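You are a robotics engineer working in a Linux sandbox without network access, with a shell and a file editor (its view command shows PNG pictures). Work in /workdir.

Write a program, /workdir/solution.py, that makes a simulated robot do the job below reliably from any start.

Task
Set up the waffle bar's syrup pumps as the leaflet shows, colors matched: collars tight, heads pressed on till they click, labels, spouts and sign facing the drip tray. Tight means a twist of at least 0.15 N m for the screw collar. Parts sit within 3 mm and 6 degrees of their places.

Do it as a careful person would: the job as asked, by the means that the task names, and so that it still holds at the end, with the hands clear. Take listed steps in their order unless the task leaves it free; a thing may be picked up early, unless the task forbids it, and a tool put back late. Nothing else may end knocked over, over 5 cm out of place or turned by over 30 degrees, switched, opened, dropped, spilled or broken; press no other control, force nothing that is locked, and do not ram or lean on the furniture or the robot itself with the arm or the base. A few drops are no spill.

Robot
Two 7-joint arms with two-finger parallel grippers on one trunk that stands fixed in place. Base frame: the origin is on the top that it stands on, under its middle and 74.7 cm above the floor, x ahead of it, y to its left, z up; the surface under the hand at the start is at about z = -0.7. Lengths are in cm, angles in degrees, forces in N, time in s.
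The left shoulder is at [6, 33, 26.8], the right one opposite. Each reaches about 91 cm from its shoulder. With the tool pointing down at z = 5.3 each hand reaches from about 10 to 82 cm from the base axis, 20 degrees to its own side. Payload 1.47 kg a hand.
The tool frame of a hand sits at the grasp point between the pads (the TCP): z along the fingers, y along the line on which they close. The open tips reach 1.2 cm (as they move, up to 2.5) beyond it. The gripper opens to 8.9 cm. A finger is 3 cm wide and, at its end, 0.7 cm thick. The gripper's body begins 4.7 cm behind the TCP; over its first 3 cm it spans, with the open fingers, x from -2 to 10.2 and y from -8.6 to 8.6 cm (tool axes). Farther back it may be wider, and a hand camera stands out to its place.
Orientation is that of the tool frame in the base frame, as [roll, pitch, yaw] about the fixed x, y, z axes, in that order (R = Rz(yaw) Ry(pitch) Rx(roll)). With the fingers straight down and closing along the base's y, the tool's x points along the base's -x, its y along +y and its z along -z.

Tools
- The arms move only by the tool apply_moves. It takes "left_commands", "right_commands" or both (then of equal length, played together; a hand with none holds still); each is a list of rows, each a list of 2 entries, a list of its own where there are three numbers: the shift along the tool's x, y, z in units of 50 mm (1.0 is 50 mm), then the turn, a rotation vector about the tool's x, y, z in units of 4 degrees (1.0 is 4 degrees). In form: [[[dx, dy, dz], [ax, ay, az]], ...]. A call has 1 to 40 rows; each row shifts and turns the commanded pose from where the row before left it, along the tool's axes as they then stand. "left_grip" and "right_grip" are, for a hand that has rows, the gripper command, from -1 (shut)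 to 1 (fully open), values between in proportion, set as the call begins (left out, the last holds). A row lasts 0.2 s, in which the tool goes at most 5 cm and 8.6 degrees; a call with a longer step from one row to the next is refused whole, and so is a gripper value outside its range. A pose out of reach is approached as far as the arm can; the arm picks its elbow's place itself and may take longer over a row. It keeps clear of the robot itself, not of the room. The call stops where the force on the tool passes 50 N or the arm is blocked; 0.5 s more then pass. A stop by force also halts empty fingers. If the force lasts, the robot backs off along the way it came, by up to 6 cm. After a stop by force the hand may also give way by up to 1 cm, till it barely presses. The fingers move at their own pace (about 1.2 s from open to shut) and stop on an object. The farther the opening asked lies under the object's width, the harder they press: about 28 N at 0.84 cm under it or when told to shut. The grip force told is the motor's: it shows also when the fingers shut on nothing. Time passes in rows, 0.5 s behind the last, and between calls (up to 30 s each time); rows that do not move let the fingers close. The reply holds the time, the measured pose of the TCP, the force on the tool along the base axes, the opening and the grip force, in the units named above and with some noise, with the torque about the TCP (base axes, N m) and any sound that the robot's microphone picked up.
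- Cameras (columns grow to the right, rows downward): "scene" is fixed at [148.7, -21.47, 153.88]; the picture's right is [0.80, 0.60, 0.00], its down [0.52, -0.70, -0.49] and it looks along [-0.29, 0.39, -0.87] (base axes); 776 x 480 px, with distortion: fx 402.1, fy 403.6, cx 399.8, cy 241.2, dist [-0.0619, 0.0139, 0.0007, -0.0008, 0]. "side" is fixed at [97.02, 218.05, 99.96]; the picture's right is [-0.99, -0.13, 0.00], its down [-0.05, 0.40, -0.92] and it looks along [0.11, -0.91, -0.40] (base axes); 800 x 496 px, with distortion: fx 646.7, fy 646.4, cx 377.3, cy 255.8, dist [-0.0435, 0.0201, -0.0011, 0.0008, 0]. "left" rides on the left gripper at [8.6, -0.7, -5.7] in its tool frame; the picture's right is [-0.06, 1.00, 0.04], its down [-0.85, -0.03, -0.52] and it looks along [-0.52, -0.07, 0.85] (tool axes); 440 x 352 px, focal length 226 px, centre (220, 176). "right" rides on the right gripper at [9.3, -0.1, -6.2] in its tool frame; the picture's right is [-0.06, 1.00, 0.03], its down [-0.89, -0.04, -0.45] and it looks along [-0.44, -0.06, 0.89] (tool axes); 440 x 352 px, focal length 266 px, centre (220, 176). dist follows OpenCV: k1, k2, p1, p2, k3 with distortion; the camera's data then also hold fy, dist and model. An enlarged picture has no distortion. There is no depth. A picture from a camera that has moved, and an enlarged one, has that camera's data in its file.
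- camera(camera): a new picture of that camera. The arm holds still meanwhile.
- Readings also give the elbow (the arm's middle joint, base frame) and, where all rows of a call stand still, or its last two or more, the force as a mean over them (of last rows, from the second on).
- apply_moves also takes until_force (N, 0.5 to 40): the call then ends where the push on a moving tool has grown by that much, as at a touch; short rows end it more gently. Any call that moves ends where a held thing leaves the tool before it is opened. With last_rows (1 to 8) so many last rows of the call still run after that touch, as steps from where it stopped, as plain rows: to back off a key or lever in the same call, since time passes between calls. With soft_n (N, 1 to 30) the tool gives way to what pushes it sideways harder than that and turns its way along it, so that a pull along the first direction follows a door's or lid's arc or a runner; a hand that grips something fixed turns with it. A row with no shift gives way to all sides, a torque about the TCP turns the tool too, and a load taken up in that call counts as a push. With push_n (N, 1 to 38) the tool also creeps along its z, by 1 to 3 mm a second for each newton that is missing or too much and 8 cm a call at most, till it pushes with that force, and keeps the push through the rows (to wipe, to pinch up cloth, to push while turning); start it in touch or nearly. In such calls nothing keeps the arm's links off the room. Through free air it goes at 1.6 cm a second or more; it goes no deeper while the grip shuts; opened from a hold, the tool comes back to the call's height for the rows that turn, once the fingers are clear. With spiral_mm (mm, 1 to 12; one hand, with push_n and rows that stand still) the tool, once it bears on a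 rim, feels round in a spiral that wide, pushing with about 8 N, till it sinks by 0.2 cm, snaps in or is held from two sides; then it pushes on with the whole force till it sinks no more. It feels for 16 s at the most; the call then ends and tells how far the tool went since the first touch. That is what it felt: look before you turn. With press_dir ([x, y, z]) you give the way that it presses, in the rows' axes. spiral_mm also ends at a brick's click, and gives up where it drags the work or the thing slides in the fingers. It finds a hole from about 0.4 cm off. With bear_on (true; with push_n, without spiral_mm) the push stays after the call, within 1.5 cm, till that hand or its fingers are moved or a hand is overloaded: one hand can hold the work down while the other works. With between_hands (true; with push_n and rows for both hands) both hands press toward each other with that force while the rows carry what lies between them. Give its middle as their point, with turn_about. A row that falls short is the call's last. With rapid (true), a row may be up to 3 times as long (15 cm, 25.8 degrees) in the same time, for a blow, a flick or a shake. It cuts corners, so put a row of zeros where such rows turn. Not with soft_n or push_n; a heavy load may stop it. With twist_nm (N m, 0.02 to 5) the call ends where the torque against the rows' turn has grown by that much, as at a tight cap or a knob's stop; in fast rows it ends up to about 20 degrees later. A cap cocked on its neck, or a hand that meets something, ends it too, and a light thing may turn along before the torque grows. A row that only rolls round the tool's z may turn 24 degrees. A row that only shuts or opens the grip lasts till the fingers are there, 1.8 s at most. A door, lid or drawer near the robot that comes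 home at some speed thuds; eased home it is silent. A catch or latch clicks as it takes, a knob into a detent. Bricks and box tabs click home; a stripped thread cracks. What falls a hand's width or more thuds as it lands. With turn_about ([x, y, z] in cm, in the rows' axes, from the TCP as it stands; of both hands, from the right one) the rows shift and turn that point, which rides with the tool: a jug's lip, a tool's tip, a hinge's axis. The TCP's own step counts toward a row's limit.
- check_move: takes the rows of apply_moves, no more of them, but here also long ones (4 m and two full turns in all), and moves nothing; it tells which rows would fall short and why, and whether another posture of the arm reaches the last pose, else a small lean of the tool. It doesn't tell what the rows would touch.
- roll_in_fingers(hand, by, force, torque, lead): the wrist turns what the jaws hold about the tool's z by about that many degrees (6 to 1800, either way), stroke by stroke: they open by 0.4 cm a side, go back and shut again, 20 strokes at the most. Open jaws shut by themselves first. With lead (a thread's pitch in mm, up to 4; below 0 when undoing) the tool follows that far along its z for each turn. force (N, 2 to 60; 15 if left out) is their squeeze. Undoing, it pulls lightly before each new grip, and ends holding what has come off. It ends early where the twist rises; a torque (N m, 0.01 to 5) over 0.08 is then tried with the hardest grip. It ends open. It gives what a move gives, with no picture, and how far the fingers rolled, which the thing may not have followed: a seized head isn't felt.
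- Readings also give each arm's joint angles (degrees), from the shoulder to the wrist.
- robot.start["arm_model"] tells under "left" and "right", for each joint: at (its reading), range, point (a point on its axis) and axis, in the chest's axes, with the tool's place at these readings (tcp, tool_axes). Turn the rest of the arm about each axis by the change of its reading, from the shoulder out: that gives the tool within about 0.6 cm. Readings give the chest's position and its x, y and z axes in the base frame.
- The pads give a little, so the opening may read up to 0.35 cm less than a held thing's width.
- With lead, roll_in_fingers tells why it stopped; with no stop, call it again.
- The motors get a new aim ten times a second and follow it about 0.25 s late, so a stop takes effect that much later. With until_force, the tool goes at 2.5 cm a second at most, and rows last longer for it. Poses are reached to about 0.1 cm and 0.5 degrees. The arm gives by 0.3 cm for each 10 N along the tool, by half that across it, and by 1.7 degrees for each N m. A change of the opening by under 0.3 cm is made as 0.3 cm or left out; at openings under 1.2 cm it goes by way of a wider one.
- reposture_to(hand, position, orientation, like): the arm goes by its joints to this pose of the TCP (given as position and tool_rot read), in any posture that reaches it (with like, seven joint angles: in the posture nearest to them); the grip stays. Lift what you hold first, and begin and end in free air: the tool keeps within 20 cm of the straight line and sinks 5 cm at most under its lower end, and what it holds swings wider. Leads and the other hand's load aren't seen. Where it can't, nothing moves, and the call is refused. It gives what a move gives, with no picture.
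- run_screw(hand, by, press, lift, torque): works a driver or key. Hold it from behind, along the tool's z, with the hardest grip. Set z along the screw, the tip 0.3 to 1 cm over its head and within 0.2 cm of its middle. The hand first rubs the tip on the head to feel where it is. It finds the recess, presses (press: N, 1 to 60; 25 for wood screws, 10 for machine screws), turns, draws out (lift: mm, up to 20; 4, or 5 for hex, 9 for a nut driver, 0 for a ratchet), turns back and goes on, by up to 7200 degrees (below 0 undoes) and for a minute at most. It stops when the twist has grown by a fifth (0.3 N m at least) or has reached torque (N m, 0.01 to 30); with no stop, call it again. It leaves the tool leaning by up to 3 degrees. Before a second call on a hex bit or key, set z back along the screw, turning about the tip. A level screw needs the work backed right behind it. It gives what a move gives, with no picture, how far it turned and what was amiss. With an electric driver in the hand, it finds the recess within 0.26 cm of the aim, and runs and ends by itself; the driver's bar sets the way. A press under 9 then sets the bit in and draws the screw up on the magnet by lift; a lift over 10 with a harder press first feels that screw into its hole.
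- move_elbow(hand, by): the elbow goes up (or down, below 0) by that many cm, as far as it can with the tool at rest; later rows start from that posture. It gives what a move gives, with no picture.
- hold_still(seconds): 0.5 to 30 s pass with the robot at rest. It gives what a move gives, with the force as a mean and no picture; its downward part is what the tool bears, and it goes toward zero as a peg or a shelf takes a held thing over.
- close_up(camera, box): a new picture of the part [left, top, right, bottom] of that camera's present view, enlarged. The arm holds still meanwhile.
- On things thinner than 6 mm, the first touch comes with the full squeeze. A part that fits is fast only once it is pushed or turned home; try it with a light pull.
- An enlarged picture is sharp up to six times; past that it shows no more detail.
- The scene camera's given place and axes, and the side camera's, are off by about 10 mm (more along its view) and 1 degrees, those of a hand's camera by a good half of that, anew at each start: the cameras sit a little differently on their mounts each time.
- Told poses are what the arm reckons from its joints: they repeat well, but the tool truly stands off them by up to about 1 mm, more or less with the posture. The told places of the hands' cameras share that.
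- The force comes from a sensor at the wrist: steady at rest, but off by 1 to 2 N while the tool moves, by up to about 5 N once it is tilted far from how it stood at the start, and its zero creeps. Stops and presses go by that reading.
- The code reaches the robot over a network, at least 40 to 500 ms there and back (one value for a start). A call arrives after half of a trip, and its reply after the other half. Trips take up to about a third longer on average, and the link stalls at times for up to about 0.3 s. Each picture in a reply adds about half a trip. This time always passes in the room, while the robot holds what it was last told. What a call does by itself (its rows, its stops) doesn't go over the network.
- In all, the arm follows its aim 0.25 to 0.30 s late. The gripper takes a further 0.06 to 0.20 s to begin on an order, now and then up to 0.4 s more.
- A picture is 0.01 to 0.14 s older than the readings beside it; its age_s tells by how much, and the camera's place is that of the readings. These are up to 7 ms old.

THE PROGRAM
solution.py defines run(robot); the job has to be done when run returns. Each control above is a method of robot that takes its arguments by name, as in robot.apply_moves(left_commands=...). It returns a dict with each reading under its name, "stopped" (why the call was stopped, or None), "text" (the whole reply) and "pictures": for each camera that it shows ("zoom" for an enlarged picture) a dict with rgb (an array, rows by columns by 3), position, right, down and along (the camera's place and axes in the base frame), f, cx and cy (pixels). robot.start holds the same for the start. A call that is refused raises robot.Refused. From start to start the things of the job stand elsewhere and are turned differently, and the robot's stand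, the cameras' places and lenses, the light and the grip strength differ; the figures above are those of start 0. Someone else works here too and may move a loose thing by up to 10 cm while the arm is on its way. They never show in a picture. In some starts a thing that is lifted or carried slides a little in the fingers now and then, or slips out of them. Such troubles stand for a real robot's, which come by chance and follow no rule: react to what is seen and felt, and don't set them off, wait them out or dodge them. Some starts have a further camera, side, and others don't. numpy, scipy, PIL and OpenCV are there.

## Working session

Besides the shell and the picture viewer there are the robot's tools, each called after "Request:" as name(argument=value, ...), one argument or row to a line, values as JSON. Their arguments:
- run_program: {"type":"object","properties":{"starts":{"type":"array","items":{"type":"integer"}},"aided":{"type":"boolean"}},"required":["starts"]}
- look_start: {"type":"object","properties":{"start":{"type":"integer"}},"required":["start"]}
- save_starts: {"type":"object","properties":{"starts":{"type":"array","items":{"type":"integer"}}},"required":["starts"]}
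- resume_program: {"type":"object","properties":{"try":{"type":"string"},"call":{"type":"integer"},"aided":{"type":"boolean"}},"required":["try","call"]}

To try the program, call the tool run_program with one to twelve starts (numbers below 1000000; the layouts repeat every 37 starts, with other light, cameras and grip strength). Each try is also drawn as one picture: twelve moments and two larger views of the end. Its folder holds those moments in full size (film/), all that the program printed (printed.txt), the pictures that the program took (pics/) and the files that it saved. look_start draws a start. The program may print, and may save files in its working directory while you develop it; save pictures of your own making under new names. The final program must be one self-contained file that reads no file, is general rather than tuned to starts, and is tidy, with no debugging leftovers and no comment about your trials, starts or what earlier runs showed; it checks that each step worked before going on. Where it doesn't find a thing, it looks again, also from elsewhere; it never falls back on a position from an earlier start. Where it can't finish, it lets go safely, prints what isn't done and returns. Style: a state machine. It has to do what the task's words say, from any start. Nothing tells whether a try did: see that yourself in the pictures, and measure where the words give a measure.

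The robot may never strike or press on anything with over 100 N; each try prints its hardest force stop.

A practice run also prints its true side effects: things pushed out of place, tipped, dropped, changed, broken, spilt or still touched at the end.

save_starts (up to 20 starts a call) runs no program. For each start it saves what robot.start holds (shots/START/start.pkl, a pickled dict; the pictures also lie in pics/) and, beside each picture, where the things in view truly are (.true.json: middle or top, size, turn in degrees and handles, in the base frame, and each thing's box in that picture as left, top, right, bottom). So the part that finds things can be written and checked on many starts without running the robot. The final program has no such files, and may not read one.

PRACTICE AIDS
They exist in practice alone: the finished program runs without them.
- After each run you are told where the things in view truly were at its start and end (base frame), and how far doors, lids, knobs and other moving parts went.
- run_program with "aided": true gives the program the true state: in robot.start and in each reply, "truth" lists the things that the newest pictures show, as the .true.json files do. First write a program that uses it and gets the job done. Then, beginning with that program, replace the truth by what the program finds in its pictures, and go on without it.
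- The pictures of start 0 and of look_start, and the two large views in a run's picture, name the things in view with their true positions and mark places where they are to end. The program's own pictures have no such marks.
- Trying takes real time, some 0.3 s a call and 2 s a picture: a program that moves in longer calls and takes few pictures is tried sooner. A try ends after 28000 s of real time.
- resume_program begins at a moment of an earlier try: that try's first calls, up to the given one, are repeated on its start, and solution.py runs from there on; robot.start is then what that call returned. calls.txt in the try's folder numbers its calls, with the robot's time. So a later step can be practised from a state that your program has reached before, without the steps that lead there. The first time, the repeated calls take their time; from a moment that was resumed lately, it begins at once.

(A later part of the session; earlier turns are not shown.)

```bash
cd /workdir && cat src/p5_find.py
```

```text
# ------------------------------------------------------------------ finding things

class Kind:
    """A sort of thing.

    It is told by its shape and by a paint, which it wears in patches under some breadth: between two heights and on
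    its label. Par is what it scores when in plain sight. It may lie in any of the rests, give or take the wobble.
    """

    def __init__(self, shape, paint, breadth, heights, par, rests=((0, 0, 0),), wobble=4, label=()):
        self.shape, self.paint, self.breadth, self.par, self.wobble = shape, paint, breadth, par, wobble
        spots = shape.skin[(shape.skin[:, 2] > heights[0]) & (shape.skin[:, 2] < heights[1])]
        self.spots = np.array([*label, *CHANCE.permutation(spots)])[:70]
        self.rests = Rotation.from_rotvec(np.array(rests, float), degrees=True)


CHANCE = np.random.default_rng(0)
SURE, LIKELY, POSSIBLE = 0.8, 0.62, 0.3
LABEL = box(np.linspace(-1.9, 1.9, 6), [-2.7], np.linspace(3.1, 6.0, 6))
SIDES = [(90, 0, 0), (-90, 0, 0), (0, 90, 0), (0, -90, 0)]
KINDS = {"caddy": Kind(CADDY, "brown", 20, (1, 4), 0.22, wobble=0),
         "leaflet": Kind(LEAFLET, "paper", 60, (1, 20), 0.3, wobble=0),
         "tray": Kind(TRAY, "steel", 10, (1, 2), 0.4, [(0, 0, 0), (0, 0, 0), (18, 0, 0)], 1),
         "grate": Kind(GRATE, "steel", 10, (1, 2), 0.42, [(0, 0, 0), (0, 0, 0), (14, 0, 0)], 1),
         "sign": Kind(SIGN, "dark", 9, (3, 9.5), 0.44, [(0, 0, 0), (50, 0, 0), (80, 0, 0), (0, 90, 0)], 10),
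         "crock": Kind(CROCK, None, 2.5, (6.62, 7.4), 0.28, [(0, 0, 0)] * 3 + SIDES, label=LABEL[::2]),
         "barrel": Kind(BARREL, "white", 4, (0, 8.8), 0.26, [(0, -80, 0), (0, -84, 0), (0, 0, 0)], 10),
         "collar": Kind(COLLAR, "black", 5, (0, 2), 0.38, [(0, 0, 0), (180, 0, 0), (90, 0, 0)], 8),
         "head": Kind(HEAD, None, 4, (0.8, 3), 0.38, [(0, 0, 0), (15, 0, 0), (0, 180, 0), (0, 90, 0), (0, -90, 0)], 8)}


class Glow:
    """How well a paint stands out in space, over some views, apart from known things that wear it too."""

    def __init__(self, views, paint, size, alike):
        self.maps = [(view, view.contrast(paint, size, alike)) for view in views]

    def __call__(self, groups):
        sums = sum(sample(image, view.project(groups)[0]) for view, image in self.maps).mean(-2)
        return np.maximum(sums[..., 0], 0) / (sums[..., 1] + 1.0)

    def where_seen(self, points, things):
        sums = sum(sample(image, view.project(points[view.shows(points, things, -0.02)])[0]).sum(0)
                   for view, image in self.maps)
        return max(sums[0], 0) / (sums[1] + 0.5 * len(points))


def outside(things, points, margin=0.0):
    """Which points lie outside all of the things."""
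    clear = np.ones(len(points), bool)
    for thing in things:
        close = clear & (np.linalg.norm(points - thing.middle, axis=1) < thing.shape.radius + margin)
        if close.any():
            clear[close] = thing.shape.distance(carry(inverse(thing.pose), points[close])) > margin
    return clear


def candidates(kind, glow, things, low, high):
    """Poses within a box, whose floor is the table, at which a kind of thing covers patches of a paint."""
    grain = max(0.6, kind.shape.radius / 10)
    grid = np.stack(np.meshgrid(*map(np.arange, low, high, (grain, grain, 1.5 * grain))), -1).reshape(-1, 3)
    heat = glow(grid[:, None]) ** 4
    warm = np.argsort(-heat)[:8000]
    grid, heat = grid[warm], heat[warm] * outside(things, grid[warm], 0.5) + 1e-12
    hull = kind.shape.corners[ConvexHull(kind.shape.corners).vertices]

    def score(turns, places):
        over = (turns[:, 2] @ hull.T).min(1) + places[:, 2] - low[2]
        spots = np.einsum("nij,kj->nki", turns, kind.spots) + places[:, None]
        return glow(spots) * ramp(over, -2.5, -0.5) * ramp(over, 8, 1.5)

    count = 4000
    rests = CHANCE.integers(len(kind.rests), size=count)
    turns = (Rotation.from_euler("z", CHANCE.uniform(0, 360, (count, 1)), degrees=True) * kind.rests[rests]).as_matrix()
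    places = grid[CHANCE.choice(len(grid), count, p=heat / heat.sum())]
    places = places - np.einsum("nij,nj->ni", turns, CHANCE.choice(kind.spots, count))
    middles = places + turns @ kind.shape.middle
    seeds = []
    for i in np.argsort(-score(turns, places))[:1000]:
        peers = [k for k in seeds if rests[k] == rests[i]]
        near = [k for k in peers if np.linalg.norm(middles[k] - middles[i]) < 1.5 + kind.shape.radius / 2]
        novel = len(near) < 2 and all(np.trace(turns[k].T @ turns[i]) < 2.7 for k in near)
        if novel and len(peers) < 36 / len(kind.rests):
            seeds.append(i)
    turns, places, tries = turns[seeds], places[seeds], 30
    centre = kind.spots.mean(0)
    for size in np.geomspace(1, 0.15, 7):
        steps = CHANCE.normal(0, size, (len(seeds), tries, 6)) * (np.arange(tries) > 0)[:, None]
        twist = steps[..., 3:].reshape(-1, 3) * [kind.wobble, kind.wobble, 18]
        tried = Rotation.from_rotvec(twist, degrees=True).as_matrix() @ np.repeat(turns, tries, 0)
        slip = 1.2 * grain * steps[..., :3].reshape(-1, 3)
        moved = np.repeat(places + turns @ centre, tries, 0) + slip - tried @ centre
        scores = score(tried, moved).reshape(-1, tries)
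        best = scores.argmax(1) + tries * np.arange(len(seeds))
        turns, places, scores = tried[best], moved[best], scores.max(1)
    return [frame(places[i], turns[i, :, 0], turns[i, :, 2])
            for i in np.argsort(-scores) if scores[i] > 0.4 * scores.max()]


def flat_guesses(views, things, low, high, level):
    """Poses in an area at which the sign, lying flat with its upper face on some level, has edges along all rims."""
    grain, found, low, high = 0.2, [], np.subtract(low, 5), np.add(high, 5)
    grid = np.stack(np.meshgrid(*map(np.arange, low, high, (grain, grain)), level), -1)[:, :, 0]
    edges, counts = 0, 0.5
    for view in views:
        down, right = np.gradient(view.colours(grid).mean(-1))
        doubled, seen = (right + 1j * down) ** 2, view.shows(grid.reshape(-1, 3), things, 0.4).reshape(down.shape)
        edges, counts = edges + seen * doubled / (np.abs(doubled) + 0.03 ** 2), counts + seen
    for spin in range(0, 180, 4):
        across, rims = (edges / counts * np.exp(-2j * np.radians(spin))).real, []
        corners = np.int32(carry(turn(spin * Z), loop(2.8, 5, 0))[:, :2] / grain + 30.5)
        for k in range(4):
            rim = cv2.line(np.zeros((61, 61)), corners[k - 1], corners[k], 1.0, 2)
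            rims.append(cv2.filter2D(across * (-1) ** k, -1, rim / rim.sum()))
        scores = np.min(rims, 0) + 0.3 * np.mean(rims, 0)
        spot = grid.reshape(-1, 3)[scores.argmax()]
        found.append((scores.max(), shift(*spot) @ turn(spin * Z) @ turn(90 * X) @ shift(0, -0.4, -5)))
    return distinct(best_first(found))[:3]


def edge_shares(shape, groups, pose, views, things):
    """How clearly the views show each group of a shape's edge points, and how many of these they should show."""
    size = groups.max() + 1
    hits, counts = np.zeros((2, size))
    for view in views:
        which = view.outline(shape, pose, things)
        if len(which):
            points, tangents = carry(pose, shape.points[which]), shape.tangents[which] @ pose[:3, :3].T
            _, places, strengths, _ = view.edges(points, tangents, 0.2)
            hits += np.bincount(groups[which], (strengths * np.exp(-0.5 * (places / 0.1) ** 2)).max(1), size)
            counts += np.bincount(groups[which], None, size)
    return hits / (counts + 10), counts


def weakest_rim(pose, views, things):
    """How well the views show the least clear of the sign's rims; one of them may be hidden."""
    x, _, z = (SIGN.points / (2.8, 1, 5) - Z).T
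    shares, counts = edge_shares(SIGN, np.argmax([x, -x, z, -z], axis=0), pose, views, things)
    return np.sort(shares)[int(counts.min() < 15)]


def way_up(pose, views, things):
    """A collar's pose with its wide mouth and its narrow hole at the ends where the views show them."""
    inner = np.int32(np.linalg.norm(COLLAR.points[:, :2], axis=1) < 1.7)
    flipped = pose @ shift(*2 * COLLAR.middle) @ turn(180 * X)
    return max(pose, flipped, key=lambda way: edge_shares(COLLAR, inner, way, views, things)[0][1])


def over_floor(board, points):
    """How far points are from the board or, beside it, the table."""
    local = carry(inverse(board), points)
    return np.minimum(BOARD.distance(local), local[:, 2] + 0.8)


def overhang(skin, things, board):
    """How far the middle of a body, given by points all over it, stands out beyond what could bear it."""
    heights = over_floor(board, skin)
    borne = skin[(heights < heights.min() + 0.7) | ~outside(things, skin, 0.5)] - skin.mean(0)
    return max((borne @ turn(bearing * Z)[:3, 0]).min() for bearing in range(0, 360, 30))


def tumbled(shape, pose):
    """A pose shifted and turned by chance."""
    middle = shift(*carry(pose, shape.middle))
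    slip, twist = CHANCE.normal((0, 0, 0.3), 0.6), CHANCE.normal(0, 50 / shape.radius, 3)
    return middle @ shift(*slip) @ turn(twist) @ inverse(middle) @ pose


def search(name, colour, views, things, board, areas=(), guesses=(), tumbles=0):
    """The likely poses of a thing, from guesses or in areas of the table, with their scores, the best first.

    While none is sure, the best ones are tumbled so many times, since a thing may lean on others in any way.
    """
    kind = KINDS[name]
    leaflets = [thing for thing in things if thing.name == "leaflet"]
    alike = [thing for thing in things if thing.name in ("links", "hand") or thing in leaflets and not colour
             or thing.name in KINDS and (KINDS[thing.name].paint, thing.colour) == (kind.paint, colour)]
    glow = Glow(views, colour or kind.paint, kind.breadth, alike)
    level, tilt = board[2, 3] - 0.8, 2 * kind.wobble + 0.01

    def settled(guess, reach=max(0.8, kind.shape.radius / 7)):
        pose, share = fit(kind.shape, guess, views, things, reach, (1, 1, 0.3, tilt, tilt, 15))
        skin = carry(pose, kind.shape.skin)
        lift = over_floor(board, skin).min()
        afloat = ramp(abs(lift), 0.2, 0.6) * (lift < 0 or outside(things, skin, 0.3).all())
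        sunk = ramp(outside(things if angle(pose[:3, 2], Z) > 30 else leaflets, skin[::5], -0.4).mean(), 0.95, 0.8)
        if name == "sign":
            proof = weakest_rim(pose, views, things) * (1 - 0.75 * ramp(overhang(skin, things, board), 1, 2))
        else:
            itself = [Thing(name, kind.shape, pose)] if name == "crock" else []
            proof = glow.where_seen(carry(pose, kind.spots), things + itself)
        few = skin[::len(skin) // 50]
        witnessed = ramp(sum(view.shows(few, []).mean() for view in views), 0.5, 2.5) if areas else 1
        return share * np.sqrt(proof) * witnessed * (1 - 0.25 * afloat) * (1 - 0.5 * sunk) / kind.par, pose

    found = [settled(guess) for guess in guesses] + [settled(guess, 0.5) for guess in guesses[:1]]
    for low, high in areas:
        for guess in candidates(kind, glow, things, (*low, level), (*high, level + 11)):
            lift = over_floor(board, carry(guess, kind.shape.corners)).min()
            found.append(settled(shift(z=-lift * (abs(lift) < 1.2)) @ guess))
        if name == "sign":
            for rise in (0.8, 1.6, 2.4):
                found += map(settled, flat_guesses(views, things, low, high, level + rise))
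    found = best_first(found)
    for _ in range(tumbles):
        if found[0][0] < SURE:
            found = best_first(found + [settled(tumbled(kind.shape, pose)) for _, pose in found[:3] for _ in range(12)])
    return found


def best_first(found):
    return sorted(found, key=leading, reverse=True)


def distinct(found):
    """Those of some scored poses that are not close to a better one."""
    return [pose for k, (_, pose) in enumerate(found) if all(gap(pose, better)[0] > 3 for _, better in found[:k])]


def onto_slits(pose, views, things):
    """The grate's pose, slid along its length until all its slits lie on dark stripes."""
    along = np.arange(-24, 24, 0.05)
    points, stripes = carry(pose, box(along, (-1.2, -0.4, 0.4, 1.2), [1.35])), 0
    for view in views:
        light = view.colours(points).reshape(len(along), -1).mean(1)
        dark = np.minimum(np.roll(light, 10), np.roll(light, -10)) - light
        stripes += (np.tanh(dark.clip(0) / 0.1) - 0.3) * view.shows(points, things).reshape(len(along), -1).all(1)
    slips = np.arange(-12, 12, 0.05)
    matches = np.interp(slips[:, None, None] + SLITS[:, None] + (-0.15, 0, 0.15), along, stripes).sum((1, 2))
    return pose @ shift(slips[np.argmax(matches)])


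def wears(paint, pose, patch, views, things):
    """How much of a patch that faces a thing's -y has this paint, in any light; None where no view shows it."""
    paint, points, values = paint.replace("orange", "amber"), carry(pose, patch), []
    for view in views:
        if angle(-pose[:3, 1], view.pose[:3, 3] - points.mean(0)) < 72:
            values += list(paint_match(paint, view.colours(points[view.shows(points, things)])))
    return np.mean(values) if len(values) > len(patch) / 3 else None


MARKS = {"crock": ([LABEL], [turn(spin * Z) for spin in (0, 90, 180, 270)]),
         "sign": ([box(np.linspace(-2.1, 2.1, 7), [-0.42], np.linspace(*band, 5)) for band in ((3.3, 6.7), (8.2, 9.3))],
                  [turn(spin * Z) @ end for end in (shift(z=10) @ turn(180 * Y), np.eye(4)) for spin in (180, 0)])}


def marked_way(part, views, things):
    """A part's pose with its label or face where the views show it, and whether they leave no doubt of that."""
    patches, ways = MARKS[part.name]
    paint = part.colour or "slate"
    shares = [[wears(paint, part.pose @ way, patch, views, things) for patch in patches] for way in ways]
    scores = np.array([sum(0.17 if share is None else share for share in each) for each in shares])
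    second, first = np.argsort(scores, kind="stable")[-2:]
    return part.pose @ ways[first], scores[first] > scores[second] + 0.1
```

```bash
cd /workdir && sed -n 285,430p src/p8_job.py
```

```text
        """Looks whether the part has slid in the fingers, and allows for that."""
        arm, part = self.arm, self.arm.held
        slide = arm.imprint.slide(arm.shoot(surroundings(part, 1.5)), reach_of_tips(arm.width))
        if slide is not None:
            arm.hold = slide @ arm.hold
            part.pose = arm.pose @ arm.hold
        return slide is not None


# ------------------------------------------------------------------ the job

class Job(Workplace):
    """The state machine: each state is a method that gives the next one."""

    def __init__(self, robot):
        super().__init__(robot)
        self.place, self.grasp, self.opening, self.aside, self.lie, self.goal = None, None, OPEN, None, None, None
        self.setbacks = self.tours = self.seeks = self.inspections = 0

    def run(self):
        state = self.survey
        while state:
            try:
                state = state()
            except (Trouble, self.robot.Refused, ValueError, LookupError) as trouble:
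                print(f"{self.place.title if self.place else 'survey'}: {trouble}")
                self.setbacks += 1
                if self.place:
                    self.place.tries += 1
                state = None if state == self.finish else self.finish if self.setbacks > 45 else self.recover
        missing = [place.title for place in self.places if not place.done] if self.places else ["everything"]
        print(f"Not done: {', '.join(missing)}." if missing else "The syrup pumps are set up.")

    def next_tour(self):
        self.tours += 1
        return self.tour((9, 0, 5, -6)[self.tours % 4])

    def survey(self):
        """Finds the caddy, the leaflet behind it and the parts."""
        views = self.next_tour()
        self.calibrate(views)
        behind = [self.board @ shift(x, y, -0.8) @ turn(spin * Z)
                  for x, y, spin in box(range(-10, 11, 4), range(17, 27, 3), (-6, 0, 6))]
        self.note("leaflet", None, 1, views, (), behind)
        for arm, leaflet in itertools.product(self.arms, self.named("leaflet")):
            arm.chain.mind(leaflet)
        self.note("sign", None, 1, views, (), [self.board @ shift(*STAND)])
        self.note_lacking(views)
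        return self.read_labels

    def read_labels(self):
        """Reads which colour belongs in which pocket, and lists the places in the leaflet's order."""
        caddy, views, lead = self.caddy, [], 0.0
        patches = [box(x + np.linspace(-3.1, 3.1, 20), [-4.02], np.linspace(2.8, 3.6, 4)) for x in POCKETS]
        points = carry(caddy.pose, np.vstack(patches))
        while lead < 0.2:
            if len(views) > 3:
                raise Trouble("the caddy's labels can't be read")
            views.append(self.look(points, None, 24, views, -caddy.pose[:3, 1]))
            shares = [{colour: wears(colour, caddy.pose, patch, views, self.besides(caddy)) or 0 for colour in COLOURS}
                      for patch in patches]
            *_, (second, _), (first, order) = sorted((sum(share[colour] for share, colour in zip(shares, order)), order)
                                                     for order in itertools.permutations(COLOURS))
            lead = first - second
        self.places, row = [Place("tray", caddy, RECESS), Place("grate", caddy, GRATE_SEAT)], [None] * 3
        for name in ("crock", "barrel", "collar", "head"):
            row = [Place(name, caddy, (x, 0), colour, base) for x, colour, base in zip(POCKETS, order, row)]
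            self.places += row
        self.places.append(Place("sign", caddy, SLOT))
        return self.take_stock

    def take_stock(self):
        """Looks closely at the doubtful parts, and for the lacking ones, since they may be in the way."""
        for part in sorted(self.things, key=lambda thing: -thing.middle[1]):
            if part.doubtful and part.name in FITTINGS:
                part.doubtful = False
                self.examine(part, LIKELY * 0.93 ** self.seeks)
        return self.seek if self.lacking() and self.seeks < 2 else self.choose

    def seek(self):
        """Looks for the lacking parts in among the holders, and then over the whole table again."""
        spot = carry(self.board, np.mean(TUBES, 0))[:2]
        self.seeks += 1
        self.use(self.nearer(spot))
        views, areas = self.look_round(spot, 5), [area_round(spot, reach) for reach in (6, 10, 14)]
        for name, colour, count in self.lacking():
            self.note(name, colour, count, views, areas, least=0.5 * 0.9 ** self.seeks)
        if self.lacking():
            self.note_lacking(self.next_tour())
        return self.take_stock

    def choose(self):
        """Takes the next place of the leaflet's present step, and a part for it."""
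        waiting = [place for place in self.places if not place.done]
        if not waiting:
            return self.inspect if self.inspections < 2 else self.finish
        step = [place for place in waiting if place.name == waiting[0].name]
        self.place = place = min(step, key=lambda each: each.tries // 3)
        if place.tries > TRIES + 1:
            return self.finish
        taken = [each.part for each in self.places]
        loose = [thing for thing in self.named(place.name) if thing.colour == place.colour and thing not in taken]
        place.part = place.part or max(loose, key=lambda thing: thing.middle[2], default=None)
        place.tries += not place.part
        return self.locate if place.part else self.seek

    def locate(self):
        """Sees exactly how the part lies."""
        place, part = self.place, self.place.part
        if part.gone:
            self.things.remove(part)
            return self.trace
        if not self.examine(part, LIKELY * 0.9 ** place.tries):
            place.tries += 1
            return self.trace
        while part.name in MARKS:
            part.pose, sure = marked_way(part, self.views, self.besides(part))
            if sure or len(self.views) > 5:
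                break
            self.views.append(self.look_at(part, self.views, -part.pose[:3, 1]))
        if place.bears() and not (place.secured and place.holds()):
            return self.tighten if part.name == "collar" else self.aim_spout
        place.done = place.holds()
        return self.choose if place.done else self.plan

    def trace(self):
        """Looks for a part round where it last was, from more and more sides."""
        place, last, spot = self.place, self.place.part.pose, np.clip(self.place.part.middle[:2], *TABLE)
        place.part, place.secured, views, known = None, False, [], len(self.things)
        for least, reaches in ((SURE, [16]), (LIKELY, [9, 16]), (POSSIBLE, [9, 16, 26])):
            if len(self.things) == known:
                views, areas = self.look_round(spot, 3, views), [area_round(spot, reach) for reach in reaches]
                self.note(place.name, place.colour, 1, views, areas, [last, place.seat], least)
        return self.choose

    def plan(self):
        """Chooses the arm and the grasp: to set the part in, else to lay it down handier, hand it over or shift it."""
        place, part = self.place, self.place.part
        if place.fitting.spins is ALL_ROUND:
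            part.pose = frame(part.pose[:3, 3], Z + 0.01 * X, part.pose[:3, 2])
        obstacles = self.obstacles(part, arms=False)

        @functools.lru_cache(maxsize=None)
        def setting(arm, grasp):
            return plan_place(arm, inverse(grasp.pose), grasp.width, place, obstacles)[0]
```

```bash
cd /workdir && cat src/p4_sight.py; ls runs | tail -30
```

```text
# ------------------------------------------------------------------ pictures

class Thing:
    """Something on the table: its shape, where it is, whether that is in doubt, and whether it is known to be gone."""

    def __init__(self, name, shape, pose, colour=None, doubtful=False):
        self.name, self.shape, self.pose, self.colour = name, shape, pose, colour
        self.doubtful, self.gone = doubtful, False

    @property
    def middle(self):
        return carry(self.pose, self.shape.middle)


class Lens:
    """How a hand camera truly sits against its told place, and its colour cast."""

    def __init__(self):
        self.reset()

    def reset(self):
        self.offset, self.cast = np.eye(4), np.zeros(3, np.float32)


def ramp(value, none, full):
    return np.clip((value - none) / (full - none), 0, 1)


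def paint_match(paint, logs):
    """How well colours, as logarithms, go with a paint."""
    warm, yellow, light = logs[..., 0] - logs[..., 1], logs[..., 1] - logs[..., 2], logs.mean(-1) - 5.24
    blue = ramp(yellow, -0.1, -0.28) * ramp(warm, 0.3, 0.1)
    red = ramp(warm - yellow, 0.15, 0.4) * ramp(warm, 0.1, 0.3)
    grey = ramp(yellow, 0.24, 0.13) * ramp(warm, 0.18, 0.1) * (1 - blue)
    slate = ramp(warm, 0.16, 0.06)
    amber = ramp(warm + yellow, 0.55, 1.0) * ramp(warm, 0.15, 0.29) * (1 - red)
    return {"red": red, "blue": blue, "amber": amber, "orange": amber * ramp(light, -1.0, -0.6), "steel": grey,
            "white": grey * ramp(light, -0.3, 0.0), "paper": grey * ramp(light, -0.5, -0.25),
            "black": grey * ramp(light, -0.25, -0.55), "slate": slate, "dark": slate * ramp(light, -0.4, -0.9),
            "brown": ramp(warm, 0.1, 0.2) * ramp(light, -0.1, -0.3) * ramp(yellow, 0.5, 0.35) * (1 - red)}[paint]


def sample(image, pixels):
    """An image's values at these places, given as rows of pixels."""
    flat = np.clip(pixels.reshape(-1, 2) - 0.5, -5, 5000).astype(np.float32)
    padded = np.resize(flat, (len(flat) // 1000 + 1, 1000, 2))
    values = cv2.remap(image, padded, None, cv2.INTER_LINEAR)
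    return values.reshape(-1, *image.shape[2:])[:len(flat)].reshape(*pixels.shape[:-1], *image.shape[2:])


def in_sight(points, eye, things, margin):
    """Which points none of the things, grown by the margin, hides from the eye."""
    seen, rays = np.ones(len(points), bool), points - eye
    for thing in things:
        to_thing = thing.middle - eye
        share = np.clip(rays @ to_thing / np.sum(rays * rays, -1), 0, 1)
        close = seen & (np.linalg.norm(rays * share[:, None] - to_thing, axis=1) < thing.shape.radius + 1)
        if close.any():
            back = inverse(thing.pose)
            seen[close] = ~thing.shape.hides(carry(back, points[close]), carry(back, eye), margin)
    return seen


class View:
    """A hand camera's picture, where it was taken from, and the screens that the hand itself puts in it."""

    def __init__(self, picture, lens, mount, width):
        self.rgb, self.lens = np.ascontiguousarray(picture["rgb"]), lens
        self.told = frame(picture["position"], picture["right"], picture["along"])
        self.focus, self.centre = picture["f"], np.array([picture["cx"], picture["cy"]])
        self.fingers = Thing("fingers", hand(width, whole=False), self.told @ inverse(mount))
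        self.screens = [self.fingers]
        self.logs = np.log(cv2.GaussianBlur(self.rgb.astype(np.float32), (0, 0), 0.9) + 25)
        tones = self.logs @ np.float32([[0.25, 1, 0], [0.25, -1, 0.8], [0.25, 0, -0.8]])
        self.slopes = [cv2.Sobel(tones, cv2.CV_32F, *order, scale=1 / 8) for order in ((1, 0), (0, 1))]

    @property
    def pose(self):
        return self.told @ self.lens.offset

    def project(self, points):
        """Pixels and depths of these points."""
        seen = carry(inverse(self.pose), points)
        return self.centre + self.focus * seen[..., :2] / np.maximum(seen[..., 2:], 0.1), seen[..., 2]

    def frames(self, points, border=3):
        pixels, depth = self.project(points)
        return (depth > 1) & (pixels > border).all(-1) & (pixels < np.array(self.rgb.shape[1::-1]) - border).all(-1)

    def shows(self, points, things, margin=0.15):
        """Which points are in the picture and not behind a screen or one of the things."""
        seen = self.frames(points)
        seen[seen] = in_sight(points[seen], self.pose[:3, 3], [*self.screens, *things], margin)
        return seen

    def colours(self, points):
        return sample(self.logs, self.project(points)[0]) - self.lens.cast

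    def contrast(self, paint, size, things):
        """Pictures of where a paint stands out in patches under so many cm wide, and of what things leave free."""
        free = np.ones(self.logs.shape[:2], np.float32)
        for thing in [*self.screens, *things]:
            for corners in thing.shape.solids:
                pixels, depth = self.project(carry(thing.pose, corners))
                if (depth > 1).sum() > 2:
                    cv2.fillConvexPoly(free, cv2.convexHull(pixels[depth > 1].astype(np.int32)), 0)
        free = cv2.erode(free, np.ones((5, 5)))
        match = paint_match(paint, self.logs - self.lens.cast) * free
        span = int(size * self.focus / self.pose[2, 3]) + 1
        around = cv2.blur(match, (2 * span,) * 2) / (cv2.blur(free, (2 * span,) * 2) + 0.01)
        broad = cv2.morphologyEx(match, cv2.MORPH_OPEN, np.ones((span | 1,) * 2))
        return np.dstack([(match - np.maximum(around, broad)) * free, free])

    def outline(self, shape, pose, things):
        """Which of a shape's edge points this view should show."""
        eye = carry(inverse(pose), self.pose[:3, 3])
        facing = np.einsum("nkd,nd->nk", shape.faces, eye - shape.points) > 0
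        which = np.flatnonzero(np.where(shape.sharp, facing.any(1), facing[:, 0] != facing[:, 1]))
        points = carry(pose, shape.points[which])
        which = which[self.frames(points) if shape is self.fingers.shape else self.shows(points, things)]
        return which[~shape.hides(shape.points[which], eye, -0.01)]

    def edges(self, points, tangents, reach):
        """Looks across the projected edges for edges in the picture, as far as the reach in cm.

        Gives for each point the directions in which a shift moves it across by a cm, as seen at its depth,
        and the places and strengths of the edges found.
        """
        pixels, depth = self.project(points)
        along = unit(self.project(points + 0.01 * tangents)[0] - pixels)
        across, scale = along[:, ::-1] * [1, -1], depth / self.focus
        count = int(np.clip(reach / scale.min(), 3, 40))
        steps = np.arange(-count - 1, count + 2)
        right, down = (sample(slope, pixels[:, None] + steps[:, None] * across[:, None]) for slope in self.slopes)
        steep, askew = (np.linalg.norm(right * way[:, :1, None] + down * way[:, 1:, None], axis=2)
                        for way in (across, along))
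        before, here, after = steep[:, :-2], steep[:, 1:-1], steep[:, 2:]
        peak = (here > before) & (here >= after)
        places = steps[1:-1] + peak * 0.5 * (before - after) / np.minimum(before - 2 * here + after, -1e-9)
        clear = np.maximum(here - 2 * askew[:, 1:-1], 0) ** 2
        ways = np.column_stack([across, -np.sum(across * (pixels - self.centre), 1) / self.focus]) @ self.pose[:3, :3].T
        return ways, places * scale[:, None], peak * clear / (clear + 0.02 ** 2), scale


def leverage(points, ways, about):
    """How far points move along their ways for small shifts along a frame's axes and turns about them."""
    return np.hstack([ways @ about[:3, :3], np.cross(points - about[:3, 3], ways) @ about[:3, :3]])


def small_move(step):
    return shift(*step[:3]) @ turn(np.degrees(step[3:]))


def fit(shape, pose, views, things=(), reach=0.8, slack=(1, 1, 1, 15, 15, 15), axes=np.eye(4), lenses=()):
    """Moves a shape until its edges lie on edges of the views; gives its pose and the share of edges that do.

    The slack is how far it may be off along and about the axes. The lenses given are adjusted with it.
    """
    doubt = np.concatenate([slack[:3], np.radians(slack[3:])] + [[1, 1, 1, 0.03, 0.03, 0.03]] * len(lenses))
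    total, share = np.zeros(len(doubt)), 0.0
    for blur in np.geomspace(reach / 2, 0.03, 4):
        pivot = placed(axes, carry(pose, shape.middle))
        found = []
        for view in views:
            for seen, at in [(shape, pose)] + [(view.fingers.shape, view.fingers.pose)] * bool(lenses):
                which = view.outline(seen, at, things)
                if len(which) > 5:
                    points = carry(at, seen.points[which])
                    ways, *edges = view.edges(points, seen.tangents[which] @ at[:3, :3].T, 2.5 * blur)
                    moved, looked = leverage(points, ways, pivot) * (seen is shape), -leverage(points, ways, view.pose)
                    found.append((np.hstack([moved] + [looked * (lens is view.lens) for lens in lenses]), *edges))
        if not found:
            return pose, 0.0
        step = np.zeros(len(doubt))
        for sharpen in np.geomspace(1, 0.5, 6):
            normal, pull, hits = np.diag(doubt ** -2), -total * doubt ** -2, []
            for J, places, strengths, scale in found:
                spread = np.maximum(blur * sharpen, 0.9 * scale)
                votes = strengths * np.exp(-0.5 * ((places - (J @ step)[:, None]) / spread[:, None]) ** 2)
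                weights = 0.2 / (votes.sum(1) + 0.15) / (spread ** 2 + 0.05 ** 2)
                normal = normal + J.T @ (J * (weights * votes.sum(1))[:, None])
                pull = pull + J.T @ (weights * np.sum(votes * places, 1))
                hits.append(votes.max(1))
            step = np.linalg.solve(normal, pull)
        total += step
        pose, share = pivot @ small_move(step[:6]) @ inverse(pivot) @ pose, np.concatenate(hits).mean()
        for k, lens in enumerate(lenses, 1):
            lens.offset = lens.offset @ small_move(step[6 * k:6 * k + 6])
    return pose, share


class Imprint:
    """The edges that the hand's camera shows of a part when it is grasped, to tell later whether it has slid."""

    def __init__(self, shape, hold, view):
        tool = view.fingers.pose
        pose, _ = fit(shape, tool @ hold, [view], (), 0.4, (0.1, 0.1, 0.1, 1, 1, 1), tool)
        which = view.outline(shape, pose, [])
        points, tangents = shape.points[which], shape.tangents[which]
        if len(which):
            ways, places, strengths, _ = view.edges(carry(pose, points), tangents @ pose[:3, :3].T, 0.2)
            votes = strengths * np.exp(-0.5 * (places / 0.08) ** 2)
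            offsets = places[range(len(which)), votes.argmax(1), None]
            points = points + offsets * ways / np.sum(ways ** 2, 1, keepdims=True) @ pose[:3, :3]
            points, tangents = points[votes.max(1) > 0.2], tangents[votes.max(1) > 0.2]
        self.shape, self.pose = shape.traced(points, tangents), inverse(tool) @ pose
        self.spins = (-14, -6, 6, 14) if shape is HEAD else ()

    def slide(self, view, tips):
        """How the part has moved in the tool's axes since it was last seen, if it has; it stays between the tips."""
        tool = view.fingers.pose
        was, pivot = tool @ self.pose, shift(z=tips - 0.6)

        def trial(guess, cost=0.0):
            pose, share = fit(self.shape, guess, [view], (), 0.7, (0.2, 0.03, 0.2, 0.5, 2, 2), tool)
            skin = carry(inverse(tool) @ pose, self.shape.skin)
            fallen = skin[np.abs(skin[:, 0]) < 1.4, 2].min(initial=9) > tips
            return cost + 0.06 * self.shape.stray(pose, was) + fallen - share, pose, share

        trials = [trial(tool @ shift(x, 0, z) @ pivot @ turn(tilt * Y) @ inverse(pivot) @ self.pose, 0.1 * abs(x))
                  for x in (0, -0.5, 0.5) for z in (0, 0.4, 0.8) for tilt in (0, -9, 9)]
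        best = min(trials + [trial(shift(z=-drop) @ was, 0.05) for drop in np.arange(1.2, 3.7, 0.4)], key=leading)
        _, pose, share = min([best] + [trial(best[1] @ turn(spin * Z), 0.03) for spin in self.spins], key=leading)
        _, unmoved = fit(self.shape, was, [view], (), 0.2, (0.02, 0.02, 0.02, 0.2, 0.2, 0.2), tool)
        if share < 1.1 * unmoved + 0.05 or self.shape.stray(pose, was) < 0.1:
            return None
        self.pose = inverse(tool) @ pose
        return inverse(tool) @ pose @ inverse(was) @ tool
032_start390
032_start391
032_start394
032_start396
032_start404
033_start410
033_start419
033_start426
033_start427
033_start432
033_start435
033_start436
033_start437
033_start438
033_start440
033_start442
033_start443
034_start444
034_start445
034_start446
034_start447
034_start448
034_start449
034_start450
034_start451
034_start452
034_start453
034_start454
034_start463
035_start444
```

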